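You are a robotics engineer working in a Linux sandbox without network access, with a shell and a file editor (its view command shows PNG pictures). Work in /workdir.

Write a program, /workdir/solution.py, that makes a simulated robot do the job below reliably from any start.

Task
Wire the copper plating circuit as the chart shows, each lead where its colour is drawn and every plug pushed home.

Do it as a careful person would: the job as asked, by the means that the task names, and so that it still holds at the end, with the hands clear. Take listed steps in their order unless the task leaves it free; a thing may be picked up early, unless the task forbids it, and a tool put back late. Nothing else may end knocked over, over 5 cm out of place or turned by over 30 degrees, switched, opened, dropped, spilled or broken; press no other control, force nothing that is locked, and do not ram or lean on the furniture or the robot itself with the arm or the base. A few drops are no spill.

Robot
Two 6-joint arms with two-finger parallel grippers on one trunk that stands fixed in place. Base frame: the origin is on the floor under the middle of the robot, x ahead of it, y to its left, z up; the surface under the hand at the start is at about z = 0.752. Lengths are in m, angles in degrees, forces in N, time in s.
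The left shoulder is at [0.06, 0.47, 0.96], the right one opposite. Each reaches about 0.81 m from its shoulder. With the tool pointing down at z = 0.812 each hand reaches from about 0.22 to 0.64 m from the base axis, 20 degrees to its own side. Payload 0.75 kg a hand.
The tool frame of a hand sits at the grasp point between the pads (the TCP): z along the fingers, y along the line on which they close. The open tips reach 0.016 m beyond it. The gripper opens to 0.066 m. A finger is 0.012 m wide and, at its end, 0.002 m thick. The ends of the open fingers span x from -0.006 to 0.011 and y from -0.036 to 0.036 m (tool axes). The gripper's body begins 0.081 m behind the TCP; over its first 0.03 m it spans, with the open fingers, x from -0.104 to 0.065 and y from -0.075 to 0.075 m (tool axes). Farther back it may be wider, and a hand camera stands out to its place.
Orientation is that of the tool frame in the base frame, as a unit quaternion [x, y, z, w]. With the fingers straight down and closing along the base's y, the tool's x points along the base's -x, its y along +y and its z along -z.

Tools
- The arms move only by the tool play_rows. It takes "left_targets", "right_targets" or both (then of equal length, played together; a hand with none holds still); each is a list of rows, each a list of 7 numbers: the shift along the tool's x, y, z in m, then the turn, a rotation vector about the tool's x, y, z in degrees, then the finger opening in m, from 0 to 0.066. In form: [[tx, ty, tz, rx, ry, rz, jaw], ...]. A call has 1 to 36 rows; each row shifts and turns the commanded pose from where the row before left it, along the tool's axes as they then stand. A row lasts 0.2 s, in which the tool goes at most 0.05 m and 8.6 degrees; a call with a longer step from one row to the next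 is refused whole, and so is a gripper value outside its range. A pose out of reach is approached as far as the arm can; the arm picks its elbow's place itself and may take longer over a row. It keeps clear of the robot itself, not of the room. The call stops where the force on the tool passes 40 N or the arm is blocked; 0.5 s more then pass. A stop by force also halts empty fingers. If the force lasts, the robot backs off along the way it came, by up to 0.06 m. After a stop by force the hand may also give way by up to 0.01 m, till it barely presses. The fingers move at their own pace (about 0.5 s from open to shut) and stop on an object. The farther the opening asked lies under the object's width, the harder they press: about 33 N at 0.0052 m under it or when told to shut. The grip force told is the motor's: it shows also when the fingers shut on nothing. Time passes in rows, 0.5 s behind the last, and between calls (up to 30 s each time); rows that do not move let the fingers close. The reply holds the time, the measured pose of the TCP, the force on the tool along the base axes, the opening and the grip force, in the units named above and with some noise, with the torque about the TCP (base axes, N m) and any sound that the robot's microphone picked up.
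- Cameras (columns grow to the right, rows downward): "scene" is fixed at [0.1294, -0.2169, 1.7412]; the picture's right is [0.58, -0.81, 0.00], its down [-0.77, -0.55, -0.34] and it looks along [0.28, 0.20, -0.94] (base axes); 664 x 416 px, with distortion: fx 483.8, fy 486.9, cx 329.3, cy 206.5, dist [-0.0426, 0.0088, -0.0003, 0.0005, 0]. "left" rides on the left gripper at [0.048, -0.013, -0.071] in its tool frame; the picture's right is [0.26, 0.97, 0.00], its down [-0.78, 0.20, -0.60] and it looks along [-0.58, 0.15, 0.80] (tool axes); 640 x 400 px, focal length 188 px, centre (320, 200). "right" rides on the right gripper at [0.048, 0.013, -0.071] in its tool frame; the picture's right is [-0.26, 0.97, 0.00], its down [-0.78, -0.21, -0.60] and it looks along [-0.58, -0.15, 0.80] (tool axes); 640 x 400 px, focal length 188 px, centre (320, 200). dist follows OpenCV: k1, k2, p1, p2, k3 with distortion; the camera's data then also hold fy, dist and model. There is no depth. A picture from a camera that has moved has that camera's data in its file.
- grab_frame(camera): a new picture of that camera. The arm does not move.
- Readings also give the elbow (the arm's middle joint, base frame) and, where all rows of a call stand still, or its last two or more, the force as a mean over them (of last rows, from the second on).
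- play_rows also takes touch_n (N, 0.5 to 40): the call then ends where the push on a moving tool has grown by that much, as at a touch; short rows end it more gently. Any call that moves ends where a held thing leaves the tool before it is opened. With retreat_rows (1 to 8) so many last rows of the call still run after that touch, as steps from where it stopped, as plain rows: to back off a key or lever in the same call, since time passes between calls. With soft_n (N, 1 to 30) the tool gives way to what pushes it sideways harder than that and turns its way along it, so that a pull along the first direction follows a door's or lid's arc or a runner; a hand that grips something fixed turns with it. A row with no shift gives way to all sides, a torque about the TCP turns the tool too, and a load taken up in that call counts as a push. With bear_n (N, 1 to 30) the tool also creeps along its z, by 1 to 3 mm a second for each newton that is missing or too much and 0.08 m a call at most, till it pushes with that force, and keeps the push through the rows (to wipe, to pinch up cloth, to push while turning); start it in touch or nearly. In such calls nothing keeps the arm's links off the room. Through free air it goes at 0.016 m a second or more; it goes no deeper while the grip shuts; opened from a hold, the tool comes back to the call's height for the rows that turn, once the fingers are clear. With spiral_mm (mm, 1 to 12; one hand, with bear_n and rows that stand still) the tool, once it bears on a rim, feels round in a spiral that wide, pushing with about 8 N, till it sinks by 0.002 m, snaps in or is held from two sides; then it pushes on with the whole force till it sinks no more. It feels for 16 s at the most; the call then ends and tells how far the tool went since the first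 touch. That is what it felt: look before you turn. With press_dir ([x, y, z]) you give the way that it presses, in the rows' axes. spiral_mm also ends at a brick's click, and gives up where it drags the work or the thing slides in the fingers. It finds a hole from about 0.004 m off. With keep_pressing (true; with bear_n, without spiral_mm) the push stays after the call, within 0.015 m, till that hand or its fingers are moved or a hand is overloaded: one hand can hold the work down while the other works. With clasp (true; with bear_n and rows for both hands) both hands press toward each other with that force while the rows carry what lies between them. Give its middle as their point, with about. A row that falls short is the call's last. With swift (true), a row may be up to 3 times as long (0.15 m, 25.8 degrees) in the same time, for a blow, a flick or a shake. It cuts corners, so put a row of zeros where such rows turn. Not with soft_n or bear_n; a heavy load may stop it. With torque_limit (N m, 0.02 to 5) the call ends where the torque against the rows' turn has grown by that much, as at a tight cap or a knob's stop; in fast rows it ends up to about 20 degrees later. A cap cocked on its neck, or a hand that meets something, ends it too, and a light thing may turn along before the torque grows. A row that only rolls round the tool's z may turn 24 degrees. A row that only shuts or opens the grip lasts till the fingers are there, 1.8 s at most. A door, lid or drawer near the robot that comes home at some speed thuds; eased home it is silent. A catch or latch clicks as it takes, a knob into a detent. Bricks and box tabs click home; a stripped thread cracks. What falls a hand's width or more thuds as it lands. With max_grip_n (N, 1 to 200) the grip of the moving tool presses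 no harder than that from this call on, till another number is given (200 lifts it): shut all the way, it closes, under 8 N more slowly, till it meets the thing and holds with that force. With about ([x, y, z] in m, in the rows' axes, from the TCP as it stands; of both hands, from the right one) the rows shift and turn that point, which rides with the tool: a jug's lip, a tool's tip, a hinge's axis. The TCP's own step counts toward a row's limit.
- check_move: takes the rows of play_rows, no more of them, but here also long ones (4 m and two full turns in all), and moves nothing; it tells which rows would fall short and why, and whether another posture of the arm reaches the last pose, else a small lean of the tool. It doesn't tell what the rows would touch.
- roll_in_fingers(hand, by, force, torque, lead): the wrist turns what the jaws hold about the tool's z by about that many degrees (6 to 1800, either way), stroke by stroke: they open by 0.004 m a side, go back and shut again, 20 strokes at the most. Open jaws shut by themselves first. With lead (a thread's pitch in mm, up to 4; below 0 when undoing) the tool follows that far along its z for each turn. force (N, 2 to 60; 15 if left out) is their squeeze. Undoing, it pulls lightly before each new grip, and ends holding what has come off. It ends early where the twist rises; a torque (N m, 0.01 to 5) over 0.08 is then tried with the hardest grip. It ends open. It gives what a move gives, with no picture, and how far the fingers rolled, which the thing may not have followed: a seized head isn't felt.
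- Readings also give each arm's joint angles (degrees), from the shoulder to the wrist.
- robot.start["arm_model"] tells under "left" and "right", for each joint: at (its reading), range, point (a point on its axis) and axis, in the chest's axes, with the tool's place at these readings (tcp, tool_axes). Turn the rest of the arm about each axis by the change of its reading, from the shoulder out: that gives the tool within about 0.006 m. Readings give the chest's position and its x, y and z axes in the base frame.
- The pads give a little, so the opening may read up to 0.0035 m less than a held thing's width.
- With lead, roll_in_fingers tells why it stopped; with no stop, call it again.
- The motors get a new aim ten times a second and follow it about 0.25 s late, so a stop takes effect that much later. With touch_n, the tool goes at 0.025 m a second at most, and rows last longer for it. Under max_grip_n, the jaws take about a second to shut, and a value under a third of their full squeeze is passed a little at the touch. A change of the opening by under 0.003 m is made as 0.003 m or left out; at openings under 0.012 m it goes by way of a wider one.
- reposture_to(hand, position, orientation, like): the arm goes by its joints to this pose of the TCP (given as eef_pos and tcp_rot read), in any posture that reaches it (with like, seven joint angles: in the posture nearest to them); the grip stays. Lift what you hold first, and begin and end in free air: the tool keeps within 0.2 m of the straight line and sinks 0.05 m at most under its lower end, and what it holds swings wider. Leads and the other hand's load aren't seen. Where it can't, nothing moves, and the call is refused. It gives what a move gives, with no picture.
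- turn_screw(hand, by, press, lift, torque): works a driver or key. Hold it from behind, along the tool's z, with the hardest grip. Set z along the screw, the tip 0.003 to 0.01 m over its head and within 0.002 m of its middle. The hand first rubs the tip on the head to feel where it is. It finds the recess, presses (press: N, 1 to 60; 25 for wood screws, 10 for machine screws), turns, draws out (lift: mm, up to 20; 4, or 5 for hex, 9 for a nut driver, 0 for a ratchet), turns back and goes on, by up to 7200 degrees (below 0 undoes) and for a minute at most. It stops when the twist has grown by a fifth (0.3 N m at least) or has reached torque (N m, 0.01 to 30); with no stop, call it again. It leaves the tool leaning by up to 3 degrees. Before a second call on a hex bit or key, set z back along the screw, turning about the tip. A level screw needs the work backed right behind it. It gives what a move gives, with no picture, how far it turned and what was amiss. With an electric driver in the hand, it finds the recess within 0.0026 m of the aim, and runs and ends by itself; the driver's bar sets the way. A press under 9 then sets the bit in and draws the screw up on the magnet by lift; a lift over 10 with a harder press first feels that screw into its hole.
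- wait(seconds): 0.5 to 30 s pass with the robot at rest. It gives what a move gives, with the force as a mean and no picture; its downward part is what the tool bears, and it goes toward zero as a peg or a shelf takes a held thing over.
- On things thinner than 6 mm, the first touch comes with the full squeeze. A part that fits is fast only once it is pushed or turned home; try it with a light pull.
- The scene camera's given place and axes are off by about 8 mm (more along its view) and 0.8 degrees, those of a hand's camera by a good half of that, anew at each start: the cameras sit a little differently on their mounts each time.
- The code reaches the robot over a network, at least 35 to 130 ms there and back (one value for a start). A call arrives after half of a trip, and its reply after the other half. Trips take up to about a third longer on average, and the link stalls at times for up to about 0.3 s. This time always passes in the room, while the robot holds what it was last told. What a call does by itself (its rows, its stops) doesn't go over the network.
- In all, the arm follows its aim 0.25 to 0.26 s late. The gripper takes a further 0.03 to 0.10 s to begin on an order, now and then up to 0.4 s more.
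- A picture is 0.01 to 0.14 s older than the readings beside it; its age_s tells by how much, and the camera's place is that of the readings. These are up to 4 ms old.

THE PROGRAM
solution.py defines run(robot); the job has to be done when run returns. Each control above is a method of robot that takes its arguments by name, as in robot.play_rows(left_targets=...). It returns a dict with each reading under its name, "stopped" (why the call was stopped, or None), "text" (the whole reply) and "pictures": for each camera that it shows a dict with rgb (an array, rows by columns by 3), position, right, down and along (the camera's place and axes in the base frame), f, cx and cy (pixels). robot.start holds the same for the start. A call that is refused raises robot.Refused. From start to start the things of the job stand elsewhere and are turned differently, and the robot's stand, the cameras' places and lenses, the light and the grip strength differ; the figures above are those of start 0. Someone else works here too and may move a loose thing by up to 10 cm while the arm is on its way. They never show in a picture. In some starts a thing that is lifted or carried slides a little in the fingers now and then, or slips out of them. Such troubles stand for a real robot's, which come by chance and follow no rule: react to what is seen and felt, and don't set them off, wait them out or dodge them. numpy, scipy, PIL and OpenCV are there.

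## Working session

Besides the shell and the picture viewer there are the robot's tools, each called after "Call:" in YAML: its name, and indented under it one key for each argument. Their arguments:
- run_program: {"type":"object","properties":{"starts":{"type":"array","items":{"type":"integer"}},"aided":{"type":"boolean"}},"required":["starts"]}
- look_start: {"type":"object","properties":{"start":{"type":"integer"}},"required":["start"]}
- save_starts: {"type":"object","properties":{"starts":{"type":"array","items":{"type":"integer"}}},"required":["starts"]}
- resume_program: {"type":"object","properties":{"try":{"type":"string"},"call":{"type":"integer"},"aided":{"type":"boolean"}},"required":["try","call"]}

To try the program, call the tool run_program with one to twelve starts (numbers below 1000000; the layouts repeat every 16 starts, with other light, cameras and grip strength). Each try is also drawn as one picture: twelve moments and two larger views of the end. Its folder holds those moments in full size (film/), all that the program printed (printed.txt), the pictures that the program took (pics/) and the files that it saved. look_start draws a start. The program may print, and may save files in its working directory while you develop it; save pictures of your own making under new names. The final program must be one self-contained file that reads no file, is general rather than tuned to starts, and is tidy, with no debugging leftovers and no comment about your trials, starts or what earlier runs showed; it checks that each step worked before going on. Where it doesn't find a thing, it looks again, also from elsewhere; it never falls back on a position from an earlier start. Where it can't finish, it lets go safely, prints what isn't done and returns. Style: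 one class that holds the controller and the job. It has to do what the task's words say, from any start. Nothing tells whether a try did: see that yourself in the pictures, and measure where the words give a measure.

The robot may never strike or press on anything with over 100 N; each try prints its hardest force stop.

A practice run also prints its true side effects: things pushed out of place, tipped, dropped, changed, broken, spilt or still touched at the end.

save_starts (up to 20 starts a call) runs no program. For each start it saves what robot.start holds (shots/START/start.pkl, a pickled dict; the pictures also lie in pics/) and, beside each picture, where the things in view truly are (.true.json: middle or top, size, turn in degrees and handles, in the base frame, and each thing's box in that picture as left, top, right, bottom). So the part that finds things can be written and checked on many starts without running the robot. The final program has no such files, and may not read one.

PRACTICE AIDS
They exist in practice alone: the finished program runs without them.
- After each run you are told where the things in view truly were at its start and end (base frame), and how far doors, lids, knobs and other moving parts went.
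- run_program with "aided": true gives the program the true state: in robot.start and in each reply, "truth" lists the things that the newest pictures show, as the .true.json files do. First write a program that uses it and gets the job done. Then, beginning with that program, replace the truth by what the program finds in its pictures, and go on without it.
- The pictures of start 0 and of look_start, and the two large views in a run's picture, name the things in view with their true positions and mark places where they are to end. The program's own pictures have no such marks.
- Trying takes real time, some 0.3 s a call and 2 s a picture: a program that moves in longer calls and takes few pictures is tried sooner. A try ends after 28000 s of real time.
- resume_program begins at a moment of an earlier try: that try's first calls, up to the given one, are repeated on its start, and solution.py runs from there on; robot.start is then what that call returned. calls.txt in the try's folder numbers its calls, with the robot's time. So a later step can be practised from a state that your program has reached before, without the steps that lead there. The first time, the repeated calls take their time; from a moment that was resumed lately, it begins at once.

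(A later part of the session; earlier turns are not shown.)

```bash
cd /workdir; ls; ls dev dev/src; wc -l dev/src/*.py; cat dev/build.sh; cat dev/src/a_geometry.py
```

```text
dev
pics
runs
shots
solution.py
start0
view
dev:
__pycache__
ba.py
build.sh
c_old.py
dbg.py
fba.py
fing.py
head5.py
head_full.py
job.py
kin.py
layouts.pkl
mont.py
mot.py
rough.py
src
t1.pkl
t1.py
t10.py
t11.py
t12.py
t13.py
t14.py
t15.py
t16.py
t17.py
t2.pkl
t2.py
t3.py
t4.py
t5.py
t6.py
t7.py
t8.py
t9.py
vis.py
zoom.py

dev/src:
a_geometry.py
b_vision.py
c_plugs.py
d_plan.py
e_job.py
  132 dev/src/a_geometry.py
  221 dev/src/b_vision.py
  171 dev/src/c_plugs.py
   50 dev/src/d_plan.py
  425 dev/src/e_job.py
  999 total
cd /workdir/dev/src; cat [a-z]_*.py > ../job.py
"""Wires the copper plating circuit with the robot's two arms.

The job is planned in the board's frame: its origin lies on the table under the middle of the board, x points away from
the robot, y to the left and z up. Lengths are in metres, joint angles in degrees.
"""
from types import SimpleNamespace

import cv2
import numpy as np
from numpy.linalg import inv, norm
from scipy.ndimage import median_filter
from scipy.spatial.transform import Rotation

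MM = 0.001
UP = np.array([0.0, 0.0, 1.0])

# The board and what is mounted on it: x from, x to, y from, y to, z from, z to.
BLOCKS = {name: np.reshape(span, (3, 2)).T * MM for name, span in dict(
    board=(-149.8, 149.8, -165.3, 165.3, 4.0, 13.6),
    supply=(24.9, 134.9, 15.9, 144.7, 13.6, 84.0),
    ammeter=(25.3, 134.6, -140.0, -25.4, 13.6, 58.0),
    lid=(-114.9, -39.2, 22.0, 138.3, 55.5, 76.9),
    tank=(-111.9, -42.2, 25.0, 135.3, 13.6, 55.5),
    load=(-114.4, -39.7, -140.6, -25.2, 13.6, 49.0),
    dial=(79.4, 118.4, -127.8, -38.2, 58.0, 58.2)).items()}
# Their colours, top and sides.
PAINT = dict(table=((150, 153, 160),) * 2, board=((170, 128, 88), (110, 78, 50)), supply=((55, 88, 108), (36, 60, 74)),
             ammeter=((52, 52, 58), (28, 27, 29)), lid=((230, 233, 235), (160, 160, 160)), tank=((85, 100, 88),) * 2,
             load=((45, 112, 78), (26, 70, 46)), dial=((232, 235, 235),) * 2)
COLOURS = dict(red=(205, 55, 55), yellow=(225, 200, 60), blue=(60, 100, 210), black=(42, 42, 46))
SOCKETS = {name: np.array(place) * MM for name, place in {
    'supply -': (47.4, 110.2, 84.0), 'supply +': (47.4, 51.7, 84.0),
    'ammeter +': (47.4, -53.8, 58.0), 'ammeter -': (47.4, -111.9, 58.0),
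    'cathode': (-92.8, 110.2, 76.9), 'anode': (-92.8, 51.7, 76.9),
    'load out': (-92.8, -53.8, 49.0), 'load in': (-92.8, -111.9, 49.0)}.items()}
SOCKET_COLOURS = dict(zip(SOCKETS, ('black', 'red', 'red', 'black', 'black', 'red', 'blue', 'yellow')))
SOCKET_RADIUS = 9.6 * MM
# Each lead's sockets in the order in which they are wired, the one that is harder to reach first.
CHART = dict(red=('ammeter +', 'supply +'), blue=('load out', 'anode'),
             yellow=('ammeter -', 'load in'), black=('supply -', 'cathode'))

# A plug's place is the middle of its body's front face; its axis points from there along the pin.
PIN, BODY, RADIUS = 17 * MM, 30 * MM, 6.5 * MM

SIDE = dict(left=1, right=-1)
UPPER_ARM, FOREARM, HAND = np.array([0.0596, 0.0, 0.3]), 0.3, 0.1998
JOINT_LOW = np.array([-170, -95, 18, -165, 12, -168])
JOINT_HIGH = np.array([170, 65, 160, 165, 121, 168])
WIDE = 0.066
# Corners of a finger in the tool frame, with y counted from its pad.
FINGER = {name: np.array(place) * MM for name, place in dict(
    A=(8.5, 0.7, 16.3), B=(-1.2, 0.2, 14.7), C=(-25.6, 6.8, -53.5), M=(18.8, 25.2, -36.6), F=(19.3, 5.6, -40),
    N=(24.3, 27.6, -43.7), O=(22.2, 26.8, -57.7), Q=(25.4, 6.3, -46.8), G=(21.8, 7.7, -58), H=(18.6, 7.7, -59.5),
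    I=(18.5, 26.8, -59.3), J=(18, 7.9, -71.5), K=(18.2, 27, -71.3), P=(-18.7, 7.8, -60), R=(-18.7, 7.8, -90)).items()}


# ---------------------------------------------------------------- poses and kinematics

def unit(v):
    return v / (norm(v, axis=-1, keepdims=True) + 1e-12)


def pose(rotation, position):
    frame = np.eye(4)
    frame[:3, :3], frame[:3, 3] = rotation, position
    return frame


def apply(frame, points):
    return np.asarray(points) @ frame[:3, :3].T + frame[:3, 3]


def shifted(frame, by):
    return pose(frame[:3, :3], frame[:3, 3] + by)


def twist(v):
    return pose(Rotation.from_rotvec(v[3:]).as_matrix(), v[:3])


def untwist(frame):
    return np.r_[frame[:3, 3], Rotation.from_matrix(frame[:3, :3]).as_rotvec()]


def turn(axis, degrees):
    c, s = np.cos(np.radians(degrees)), np.sin(np.radians(degrees))
    return np.array({'x': [[1, 0, 0], [0, c, -s], [0, s, c]], 'y': [[c, 0, s], [0, 1, 0], [-s, 0, c]],
                     'z': [[c, -s, 0], [s, c, 0], [0, 0, 1]]}[axis])


def pointing(yaw, pitch):
    """The tool pointing down, then tilted away from the robot by pitch and turned about the vertical by yaw."""
    return turn('z', yaw) @ turn('y', 180 - pitch)


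def shoulder(hand):
    return np.array([0.06, 0.47 * SIDE[hand], 0.96])


def forward(hand, q):
    """The tool's pose in the base frame at the joint angles q."""
    upper = turn('z', q[0]) @ turn('y', q[1])
    fore = upper @ turn('y', q[2])
    tool = fore @ turn('z', q[3]) @ turn('y', q[4]) @ turn('z', q[5])
    return pose(tool, shoulder(hand) + upper @ UPPER_ARM + FOREARM * fore[:, 2] + HAND * tool[:, 2])


def inverse(hand, tool):
    """The elbow-up joint angles for a tool pose in the base frame; out of reach the arm is stretched toward it."""
    wrist = tool[:3, 3] - HAND * tool[:3, 2] - shoulder(hand)
    upper, bend = norm(UPPER_ARM), np.arctan2(UPPER_ARM[0], UPPER_ARM[2])
    elbow = np.arccos(np.clip((wrist @ wrist - upper ** 2 - FOREARM ** 2) / (2 * upper * FOREARM), -1, 1))
    lift = np.arctan2(norm(wrist[:2]), wrist[2]) - np.arctan2(FOREARM * np.sin(elbow), upper + FOREARM * np.cos(elbow))
    q = np.degrees([np.arctan2(wrist[1], wrist[0]), lift - bend, elbow + bend])
    m = (turn('z', q[0]) @ turn('y', q[1] + q[2])).T @ tool[:3, :3]
    return np.r_[q, np.degrees([np.arctan2(m[1, 2], m[0, 2]), np.arccos(np.clip(m[2, 2], -1, 1)),
                                np.arctan2(m[2, 1], -m[2, 0])])]


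def joint_margin(q):
    return min((q - JOINT_LOW).min(), (JOINT_HIGH - q).min())


def nominal_mount(hand):
    s = SIDE[hand]
    axes = np.array([[0.2563 * s, 0.9666, 0], [-0.7760, 0.2058 * s, -0.5962], [-0.5763, 0.1528 * s, 0.8028]]).T
    return pose(Rotation.from_matrix(axes).as_matrix(), [0.048, -0.0126 * s, -0.0712])


def finger_points(names, width, side):
    return (np.array([FINGER[name] for name in names]) + [0, width / 2, 0]) * [1, side, 1]
```

```bash
cd /workdir; cat dev/src/b_vision.py dev/src/c_plugs.py
```

```text
# ---------------------------------------------------------------- pictures and edge fitting

# Brightness, red against green, yellow against blue.
OPPONENT = np.array([[0.35, 0.35, 0.35], [1.0, -1.0, 0.0], [0.5, 0.5, -1.0]], np.float32)


def blurred(image, sigma):
    return cv2.GaussianBlur(image, (0, 0), sigma).reshape(image.shape)


def make_view(picture):
    """A hand camera's picture, ready for fitting; `free` marks the pixels that show the room."""
    rgb = picture['rgb'].astype(np.float32)
    free = np.zeros(rgb.shape[:2], np.uint8)
    free[3:-3, 3:-3] = 1
    return SimpleNamespace(rgb=rgb, image=blurred(rgb @ OPPONENT.T, 0.6), free=free, f=picture['f'],
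                           centre=np.array([picture['cx'], picture['cy']]) - 0.5, camera=np.eye(4))


def project(view, camera, points):
    local = (points - camera[:3, 3]) @ camera[:3, :3]
    return local[..., :2] / np.maximum(local[..., 2:], 2 * MM) * view.f + view.centre


def project_many(view, camera, twists, points):
    """The points as seen from the camera after each of the twists."""
    local = (points - camera[:3, 3]) @ camera[:3, :3]
    local = (local[None] - twists[:, None, :3]) @ Rotation.from_rotvec(twists[:, 3:]).as_matrix()
    return project(view, np.eye(4), local)


def project_edges(view, camera, points, tangents):
    """Pixels and unit normals of edge points."""
    pixels = project(view, camera, points)
    return pixels, unit(project(view, camera, points + tangents * 1e-4) - pixels)[:, ::-1] * [1, -1]


def rays(view, camera, pixels):
    return np.concatenate([(pixels - view.centre) / view.f, np.ones(pixels.shape[:-1] + (1,))], -1) @ camera[:3, :3].T


def sample(image, pixels, mode=cv2.INTER_LINEAR):
    flat = np.clip(pixels, -50, 2000).astype(np.float32).reshape(-1, 2)
    grid = np.concatenate([flat, np.zeros((1024 - len(flat) % 1024, 2), np.float32)]).reshape(-1, 1024, 2)
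    values = cv2.remap(image, grid, None, mode).reshape((-1,) + image.shape[2:])
    return values[:len(flat)].reshape(pixels.shape[:-1] + image.shape[2:])


def is_free(view, pixels):
    return sample(view.free, pixels, cv2.INTER_NEAREST) > 0


def mask_fingers(view, mount, width, margin=3):
    hidden = np.zeros_like(view.free)
    for side in (-1, 1):
        for part in ('ABCPHFM', 'FMNOQGHI', 'HIJKPR'):
            corners = np.clip(project(view, mount, finger_points(part, width, side)), -3000, 3000)
            cv2.fillConvexPoly(hidden, cv2.convexHull(np.round(corners).astype(np.int32)), 1)
    hidden[-40:] = 1
    view.free[cv2.dilate(hidden, np.ones((2 * margin + 1,) * 2, np.uint8)) > 0] = 0


def edge_response(step, contrast):
    """How strongly a step in colour agrees with the expected one."""
    return np.maximum((step * unit(contrast)).sum(-1), 0) ** 3 / ((step * step).sum(-1) + 1e-6)


def find_edges(view, image, pixels, normals, contrast, reach):
    """Offset along each normal to the best nearby edge, and a weight that is zero where there is none."""
    offsets = np.arange(-reach - 1.5, reach + 1.51, 0.5)
    line = pixels[:, None] + normals[:, None] * offsets[:, None]
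    beside = 0.7 * normals[:, None, ::-1] * [1, -1]
    profile = (sample(image, line + beside) + sample(image, line - beside)) / 2
    response = edge_response(profile[:, 4:] - profile[:, :-4], contrast[:, None]) * is_free(view, line[:, 2:-2])
    before, here, after, offsets = response[:, :-2], response[:, 1:-1], response[:, 2:], offsets[3:-3]
    strength = here / (here + 0.15 * norm(contrast, axis=1)[:, None] + 3)
    strength *= (here >= before) & (here > after) & (before > 0) & (after > 0) & (strength > 0.3)
    best = np.arange(len(pixels)), (strength * np.exp(-0.5 * (offsets / reach) ** 2)).argmax(1)
    vertex = (after[best] - before[best]) / np.maximum(2 * here[best] - before[best] - after[best], 1e-6)
    return offsets[best[1]] + 0.25 * np.clip(vertex, -1, 1), strength[best]


def align(parts, v, reaches, noise):
    """Fits parameters v, which have a standard normal prior, so that outlines lie on edges.

    Each part is (view, image, outline, contrast), where outline(v) gives pixels and normals. Returns v, how well each
    point sits on an edge, and the covariance of v.
    """
    steps = np.eye(len(v)) * 1e-3
    for reach in reaches:
        found = []
        for view, image, outline, contrast in parts:
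            pixels, normals = outline(v)
            slopes = np.stack([((outline(v + step)[0] - pixels) * normals).sum(1) * 1e3 for step in steps], 1)
            found.append((*find_edges(view, image, pixels, normals, contrast, reach), slopes))
        offsets, strength, slopes = map(np.concatenate, zip(*found))
        change, scale = np.zeros(len(v)), max(reach / 3, 0.5)
        for _ in range(4):
            weights = strength / (1 + ((offsets - slopes @ change) / scale) ** 2) ** 2 / (2 * noise * scale) ** 2
            covariance = inv(slopes.T @ (slopes * weights[:, None]) + np.eye(len(v)))
            change = covariance @ (slopes.T @ (weights * offsets) - v)
        v = v + change
    return v, strength * np.exp(-0.5 * ((offsets - slopes @ change) / 0.7) ** 2), covariance


def search(view, image, pixels_of, normals, contrast, size):
    """A few distinct starting values for align, from a random search that narrows as the picture sharpens."""
    random = np.random.default_rng(0)
    trials = np.r_[np.zeros((1, size)), random.normal(size=(1500, size))]
    for blur, scatter in ((5, 0.35), (3.5, 0.2), (2, 0)):
        soft, pixels = blurred(image, 0.7 * blur), pixels_of(trials)
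        response = edge_response(sample(soft, pixels + normals * blur) - sample(soft, pixels - normals * blur), contrast)
        score = np.where(is_free(view, pixels), response / (response + 0.3 * norm(contrast, axis=1) + 3), 0.2).mean(1)
        trials = trials[np.argsort(0.002 * (trials ** 2).sum(1) - score)]
        if scatter:
            trials = np.r_[trials[:25], np.repeat(trials[:25], 20, 0) + random.normal(size=(500, size)) * scatter]
    starts = []
    for v in trials[:60]:
        if len(starts) < 4 and all(norm(v - other) > 0.7 for other in starts):
            starts.append(v)
    return starts


def fit_mount(view, hand, width):
    """The camera's true place on the hand, from the outline of the fingers: pose, its spread and the fit's quality."""
    points, tangents = [], []
    for side in (-1, 1):
        for edge, first, last, count in (('MA', 0.3, 0.93, 14), ('AB', 0.3, 0.7, 4), ('BC', 0.06, 0.93, 30)):
            a, b = finger_points(edge, width, side)
            points += [a + (b - a) * share for share in np.linspace(first, last, count)]
            tangents += [unit(a - b) * side] * count
    points, tangents, contrast = np.array(points), np.array(tangents), np.full((len(points), 1), 100.0)
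    mount, spread, image = nominal_mount(hand), np.diag([0.005] * 3 + [0.006] * 3), view.image[..., :1].copy()
    part = (view, image, lambda v: project_edges(view, mount @ twist(spread @ v), points, tangents), contrast)
    starts = search(view, image, lambda trials: project_many(view, mount, trials @ spread.T, points),
                    part[2](np.zeros(6))[1], contrast, 6)
    v, fit, covariance = max((align([part], v, (6, 4, 3, 2, 2), 1.0) for v in starts), key=lambda f: f[1].sum())
    return mount @ twist(spread @ v), spread @ np.linalg.cholesky(covariance), fit.mean()


# ---------------------------------------------------------------- the board in a picture

def cast(eye, directions):
    """Depth and colour of the bare board and table along rays."""
    directions = np.where(np.abs(directions) < 1e-9, 1e-9, directions)
    depth = np.where(directions[:, 2] < 0, -eye[2] / directions[:, 2], 9.0)
    colour = np.tile(np.array(PAINT['table'][0], float), (len(directions), 1))
    for name, block in BLOCKS.items():
        crossings = (block[:, None] - eye) / directions
        near = crossings.min(0)
        entry = near.max(1)
        hit = (entry < crossings.max(0).min(1)) & (entry > 0) & (entry < depth)
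        depth[hit] = entry[hit]
        colour[hit] = np.where(near[hit].argmax(1)[:, None] == 2, *PAINT[name])
    points = eye + directions * depth[:, None]
    for name, place in SOCKETS.items():
        colour[norm(points - place, axis=1) < SOCKET_RADIUS] = COLOURS[SOCKET_COLOURS[name]]
    return depth, colour


def board_edges():
    """Points and tangents along the edges of the blocks and round the sockets."""
    points, tangents = [], []
    for name, (low, high) in BLOCKS.items():
        corners = [(low[0], low[1]), (high[0], low[1]), (high[0], high[1]), (low[0], high[1])]
        for a, b in zip(corners, corners[1:] + corners[:1]) if name != 'tank' else ():
            lines = [((*a, high[2]), (*b, high[2]), 5 * MM)]
            if name != 'dial':
                lines += [((*a, low[2]), (*b, low[2]), 10 * MM), ((*a, low[2]), (*a, high[2]), 7 * MM)]
            for first, last, gap in lines:
                span = np.subtract(last, first)
                count = int(norm(span) / gap)
                points += [first + span * share for share in (np.arange(count) + 1) / (count + 1)]
                tangents += [unit(span)] * count
    for place in SOCKETS.values():
        for angle in np.arange(32) * np.pi / 16:
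            points.append(place + SOCKET_RADIUS * np.array([np.cos(angle), np.sin(angle), 0]))
            tangents.append([-np.sin(angle), np.cos(angle), 0])
    return np.array(points), np.array(tangents)


EDGE_POINTS, EDGE_TANGENTS = board_edges()


def visible_edges(view, camera):
    """The board's edge points that this camera should see, with the step in colour across each."""
    pixels, normals = project_edges(view, camera, EDGE_POINTS, EDGE_TANGENTS)
    eye = camera[:3, 3]
    depth = (EDGE_POINTS - eye) @ camera[:3, 2]
    seen = np.flatnonzero((depth > 0.02) & is_free(view, pixels))
    seen = seen[np.sort(np.unique(np.round(pixels[seen] / 2.5), axis=0, return_index=True)[1])]
    seen = seen[cast(eye, rays(view, camera, pixels[seen]))[0] > depth[seen] - 2 * MM]
    a, b, c, d = (cast(eye, rays(view, camera, pixels[seen] + normals[seen] * by))[1] for by in (-1.5, -0.3, 0.3, 1.5))
    contrast = (c - b) @ OPPONENT.T
    clear = (norm(contrast, axis=1) > 22) & (a == b).all(1) & (c == d).all(1)
    return EDGE_POINTS[seen[clear]], EDGE_TANGENTS[seen[clear]], contrast[clear]


def fit_board(view, camera, spread):
    """Corrects a camera pose, whose twist has the given spread, by the board's edges; None if too few are in view."""
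    points, tangents, contrast = visible_edges(view, camera)
    if len(points) < 60:
        return None
    some = slice(None, None, len(points) // 220 + 1)
    starts = search(view, view.image, lambda trials: project_many(view, camera, 1.3 * trials @ spread.T, points[some]),
                    project_edges(view, camera, points[some], tangents[some])[1], contrast[some], 6)
    fits = []
    for v in [np.zeros(6)] + [1.3 * start for start in starts]:
        for reaches in ((7, 5, 4), (3, 2, 2)):
            points, tangents, contrast = visible_edges(view, camera @ twist(spread @ v))
            if len(points) < 60:
                break
            part = (view, view.image,
                    lambda u: project_edges(view, camera @ twist(spread @ u), points, tangents), contrast)
            v, fit, covariance = align([part], v, reaches, 1.5)
        else:
            fits.append(SimpleNamespace(twist=spread @ v, covariance=spread @ covariance @ spread.T, quality=fit.mean(),
                                        count=len(fit), surprise=v @ v, score=fit.sum() - 0.2 * len(fit) - v @ v))
    return max(fits, key=lambda f: f.score, default=None)


# ---------------------------------------------------------------- plugs in a picture

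LYING_SPREAD = np.array([4 * MM, 3 * MM, 1.5 * MM, 0.2, 0.02, 0.15])
HELD_SPREAD = np.array([3 * MM, 1 * MM, 3 * MM, 0.15, 0.12, 0.03])
STANDING_SPREAD = np.array([2.5 * MM, 1 * MM, 1 * MM, 0.2, 0.03, 0.03])


def colour_maps(view, colour):
    """How surely each pixel has a lead's colour, and an image in which that colour is bright."""
    r, g, b = np.moveaxis(blurred(view.rgb, 0.6), -1, 0)
    if colour == 'black':
        brightest = np.maximum(np.maximum(r, g), b)
        light = np.percentile(brightest[view.free > 0], 70)
        chroma = brightest - np.minimum(np.minimum(r, g), b)
        return np.clip((0.72 - (brightest + 1.5 * chroma) / light) / 0.3, 0, 1), (-(r + g + b) / 3 * 150 / light)[..., None]
    share, image = {'red': ((r - np.maximum(g, b)) / (r + 15) - 0.42, r - 1.3 * g),
                    'yellow': ((np.minimum(r, g) - b - 0.8 * np.abs(r - g)) / (g + 15) - 0.25, (r + g) / 2 - 1.4 * b),
                    'blue': ((b - np.maximum(r, g)) / (b + 15) - 0.3, b - (r + g) / 2)}[colour]
    return np.clip(0.5 + share / 0.2, 0, 1), image[..., None]


def plug_template():
    """Points along and across a plug, with positive weights where its colour is and negative ones where it is not."""
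    body = [(s, t, 1 / 15) for s in (-3, -9, -15, -21, -27) for t in (-3.8, 0, 3.8)]
    tail = [(s, 0, 0.3 / 3) for s in (-33, -36, -39)]
    flanks = [(s, t, -0.8 / 10) for s in (-3, -9, -15, -21, -27) for t in (-10, 10)]
    ends = [(s, t, -0.5 / 9) for s, t in ((4, -4.5), (4, 4.5), (9, -4.5), (9, 4.5), (5, 0), (10, 0), (22, 0), (-37, -6), (-37, 6))]
    along, across, weights = np.array(body + tail + flanks + ends).T
    return along * MM, across * MM, weights


def plug_likeness(view, member, places, axes):
    """How well plugs at these poses fit the colour map: 1.3 at the most, and less for what is hidden."""
    along, across, weights = plug_template()
    sideways = unit(np.cross(axes, view.camera[:3, 3] - places))
    points = places[..., None, :] + along[:, None] * axes[..., None, :] + across[:, None] * sideways[..., None, :]
    pixels = project(view, view.camera, points)
    return np.where(is_free(view, pixels), sample(member, pixels), 0.4) @ weights


def turned_part(sides, *rings):
    angles = np.arange(sides) * 2 * np.pi / sides
    return np.array([(along, radius * np.cos(a), radius * np.sin(a)) for along, radius in rings for a in angles]) * 1.015 * MM


# Corners of a plug's hexagonal body, of its strain relief and of its pin, in the plug's frame.
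PLUG_PARTS = dict(body=turned_part(6, (0, 6.9), (-28, 6.9), (-30, 5.0)), tail=turned_part(16, (-29, 3.9), (-40, 2.3)),
                  pin=turned_part(16, (-1, 2.0), (14.5, 2.0), (17, 1.0)))


def plug_outline(view, frame, names):
    """Points and tangents, in the plug's frame, on the outline that the named parts of a plug have in a view."""
    camera = inv(frame) @ view.camera
    corners = {name: project(view, camera, part).astype(np.float32) for name, part in PLUG_PARTS.items()}
    hulls = {name: cv2.convexHull(corners[name], returnPoints=False)[:, 0] for name in corners}
    points, tangents = [], []
    for name in names:
        hull, part = hulls[name], PLUG_PARTS[name]
        for a, b in zip(hull, np.roll(hull, -1)):
            count = round(norm(corners[name][a] - corners[name][b]) / (2.5 if norm(part[a] - part[b]) > 7 * MM else 1.2))
            for share in (np.arange(count) + 0.5) / max(count, 1):
                point = part[a] + (part[b] - part[a]) * share
                pixel = tuple(project(view, camera, point))
                if point[0] > -39.5 * MM and all(cv2.pointPolygonTest(corners[other][hulls[other]], pixel, True) < -0.7
                                                 for other in hulls if other != name):
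                    points.append(point)
                    tangents.append(unit(part[a] - part[b]))
    return np.reshape(points, (-1, 3)), np.reshape(tangents, (-1, 3))


def pin_image(view):
    """An image in which narrow, upright things such as a held plug's pin are bright."""
    rgb = blurred(view.rgb[40:220, 240:400], 0.5)
    contrast = norm(rgb - median_filter(rgb, size=(1, 21, 1)), axis=2)
    image = np.zeros(view.free.shape + (1,), np.float32)
    image[40:220, 240:400, 0] = cv2.GaussianBlur(120 * contrast / (contrast + 25), (0, 0), 0.9, sigmaY=0.3)
    return image


def fit_plug(views, colour, frame, spread, reaches=((5, 3), (2, 2)), start=np.zeros(6), pin=None):
    """Refines a plug's pose in one or more views; the spread is that of a twist about the middle of its body."""
    middle = pose(np.eye(3), [-BODY / 2, 0, 0])

    def placed(v):
        return frame @ middle @ twist(spread * v) @ inv(middle)

    def part(view, image, names, v):
        points, tangents = plug_outline(view, placed(v), names)
        return (view, image, lambda u: project_edges(view, inv(placed(u)) @ view.camera, points, tangents),
                np.full((len(points), 1), 90.0))

    images, v = [colour_maps(view, colour)[1] for view in views], start
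    for reach in reaches:
        parts = [part(view, image, ('body', 'tail'), v) for view, image in zip(views, images)]
        parts += [part(views[0], pin, ('pin',), v)] * len(views) if pin is not None else []
        v, fit, covariance = align(parts, v, reach, 0.6)
    shown = np.concatenate([is_free(view, outline(v)[0]) for view, _, outline, _ in parts])
    frame = placed(v)
    return SimpleNamespace(colour=colour, frame=frame, place=frame[:3, 3], axis=frame[:3, 0], shown=shown.mean(), v=v,
                           quality=fit.sum() / max(shown.sum(), 8), doubt=np.sqrt(np.diag(covariance)) * spread)


def plug_frame(place, axis, side=None):
    """A plug's frame: x along the pin, y toward `side`, or level if that is left out."""
    side = np.cross(axis, UP) if side is None else side
    across = unit(side - axis * (axis @ side))
    return pose(np.array([axis, across, np.cross(axis, across)]).T, place)


def fit_held(views, colour, frame, spread):
    """A held plug's pose in the tool frame, from views whose camera poses are given in that frame."""
    pin = np.median([pin_image(view) for view in views], 0).astype(np.float32)
    return max((fit_plug(views, colour, frame @ pose(turn('x', roll), np.zeros(3)), spread, pin=pin)
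                for roll in (0, 15, 30, 45)), key=lambda plug: plug.quality)


def fit_standing(view, colour, socket):
    """The plug that stands in a socket; its gap is how far its body is above the socket."""
    plug = max((fit_plug([view], colour, plug_frame(socket + gap * MM * UP, -UP, turn('z', roll)[1]), STANDING_SPREAD)
                for gap in (0, 4, 8, 12) for roll in (0, 30)), key=lambda plug: plug.quality)
    plug.gap, plug.sure = plug.place[2] - socket[2], plug.quality > 0.3
    return plug


def fit_lying(view, colour, place, axis):
    plug = fit_plug([view], colour, plug_frame(place, axis), LYING_SPREAD)
    plug.likeness = plug_likeness(view, colour_maps(view, colour)[0], plug.place, plug.axis)
    plug.sure = plug.likeness > 0.8 and plug.quality > 0.4
    return plug


def find_plugs(view, colour):
    """The plugs of one colour that lie in this view, on the table or on the board, the likeliest first."""
    member = colour_maps(view, colour)[0]
    thickness = cv2.distanceTransform(((member > 0.5) & (view.free > 0)).astype(np.uint8), cv2.DIST_L2, 3)
    rows, columns = np.nonzero((thickness >= 1.3) & (thickness >= cv2.dilate(thickness, np.ones((3, 3))) - 0.5))
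    eye, directions = view.camera[:3, 3], rays(view, view.camera, np.c_[columns, rows].astype(float))
    depth = cast(eye, directions)[0]
    floor = eye[2] + directions[:, 2] * depth
    depth = (floor + RADIUS - eye[2]) / np.minimum(directions[:, 2], -1e-3)
    middles = eye + directions * depth[:, None]
    radius = thickness[rows, columns] * depth / view.f
    middles = middles[(radius > 3.2 * MM) & (radius < 12 * MM) & (norm(middles - eye, axis=1) < 0.45)]
    middles = middles[np.unique(np.round(middles / (2 * MM)), axis=0, return_index=True)[1]]
    middles = middles[::len(middles) // 1500 + 1]
    angles = np.radians(np.arange(0, 360, 10))
    axes = np.c_[np.cos(angles), np.sin(angles), 0 * angles]
    likeness = plug_likeness(view, member, middles[:, None] + axes * BODY / 2, axes[None])
    plugs = []
    while len(plugs) < 4 and likeness.size and likeness.max() > 0.6:
        i, j = np.unravel_index(likeness.argmax(), likeness.shape)
        plug = fit_lying(view, colour, middles[i] + axes[j] * BODY / 2, axes[j])
        plugs.append(plug)
        gap = middles - (plug.place - plug.axis * BODY / 2)
        likeness[(np.abs(gap @ plug.axis) < BODY) & (norm(np.cross(gap, plug.axis), axis=1) < 9 * MM)] = likeness[i] = 0
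    return [plug for plug in plugs if plug.sure]


def clutter(view, frames, taken):
    """For plugs laid down at these frames, the share of the table round them that is hidden or not bare."""
    pixels = np.mgrid[:400:4, :640:4][::-1].reshape(2, -1).T.astype(float)
    on_table = (cast(view.camera[:3, 3], rays(view, view.camera, pixels))[1] == PAINT['table'][0]).all(1)
    light, *tint = np.median(sample(view.image, pixels[on_table & is_free(view, pixels)]), 0)
    other = (np.abs(view.image[..., 0] / light - 1) > 0.5) | (norm(view.image[..., 1:] - tint, axis=2) > 25)
    footprint = np.mgrid[-55:21:2.5, -25:26:2.5, 0:1].reshape(3, -1).T * MM - RADIUS * UP
    points = np.array([apply(frame, footprint) * [1, 1, 0] for frame in frames])
    pixels, local = project(view, view.camera, points), apply(inv(taken.frame), points)
    vacated = (np.abs(local[..., 0] + 0.04) < 0.065) & (np.abs(local[..., 1]) < 0.012)
    return np.where(is_free(view, pixels), sample(other.astype(np.float32), pixels) * ~vacated, 0.1).mean(1)
```

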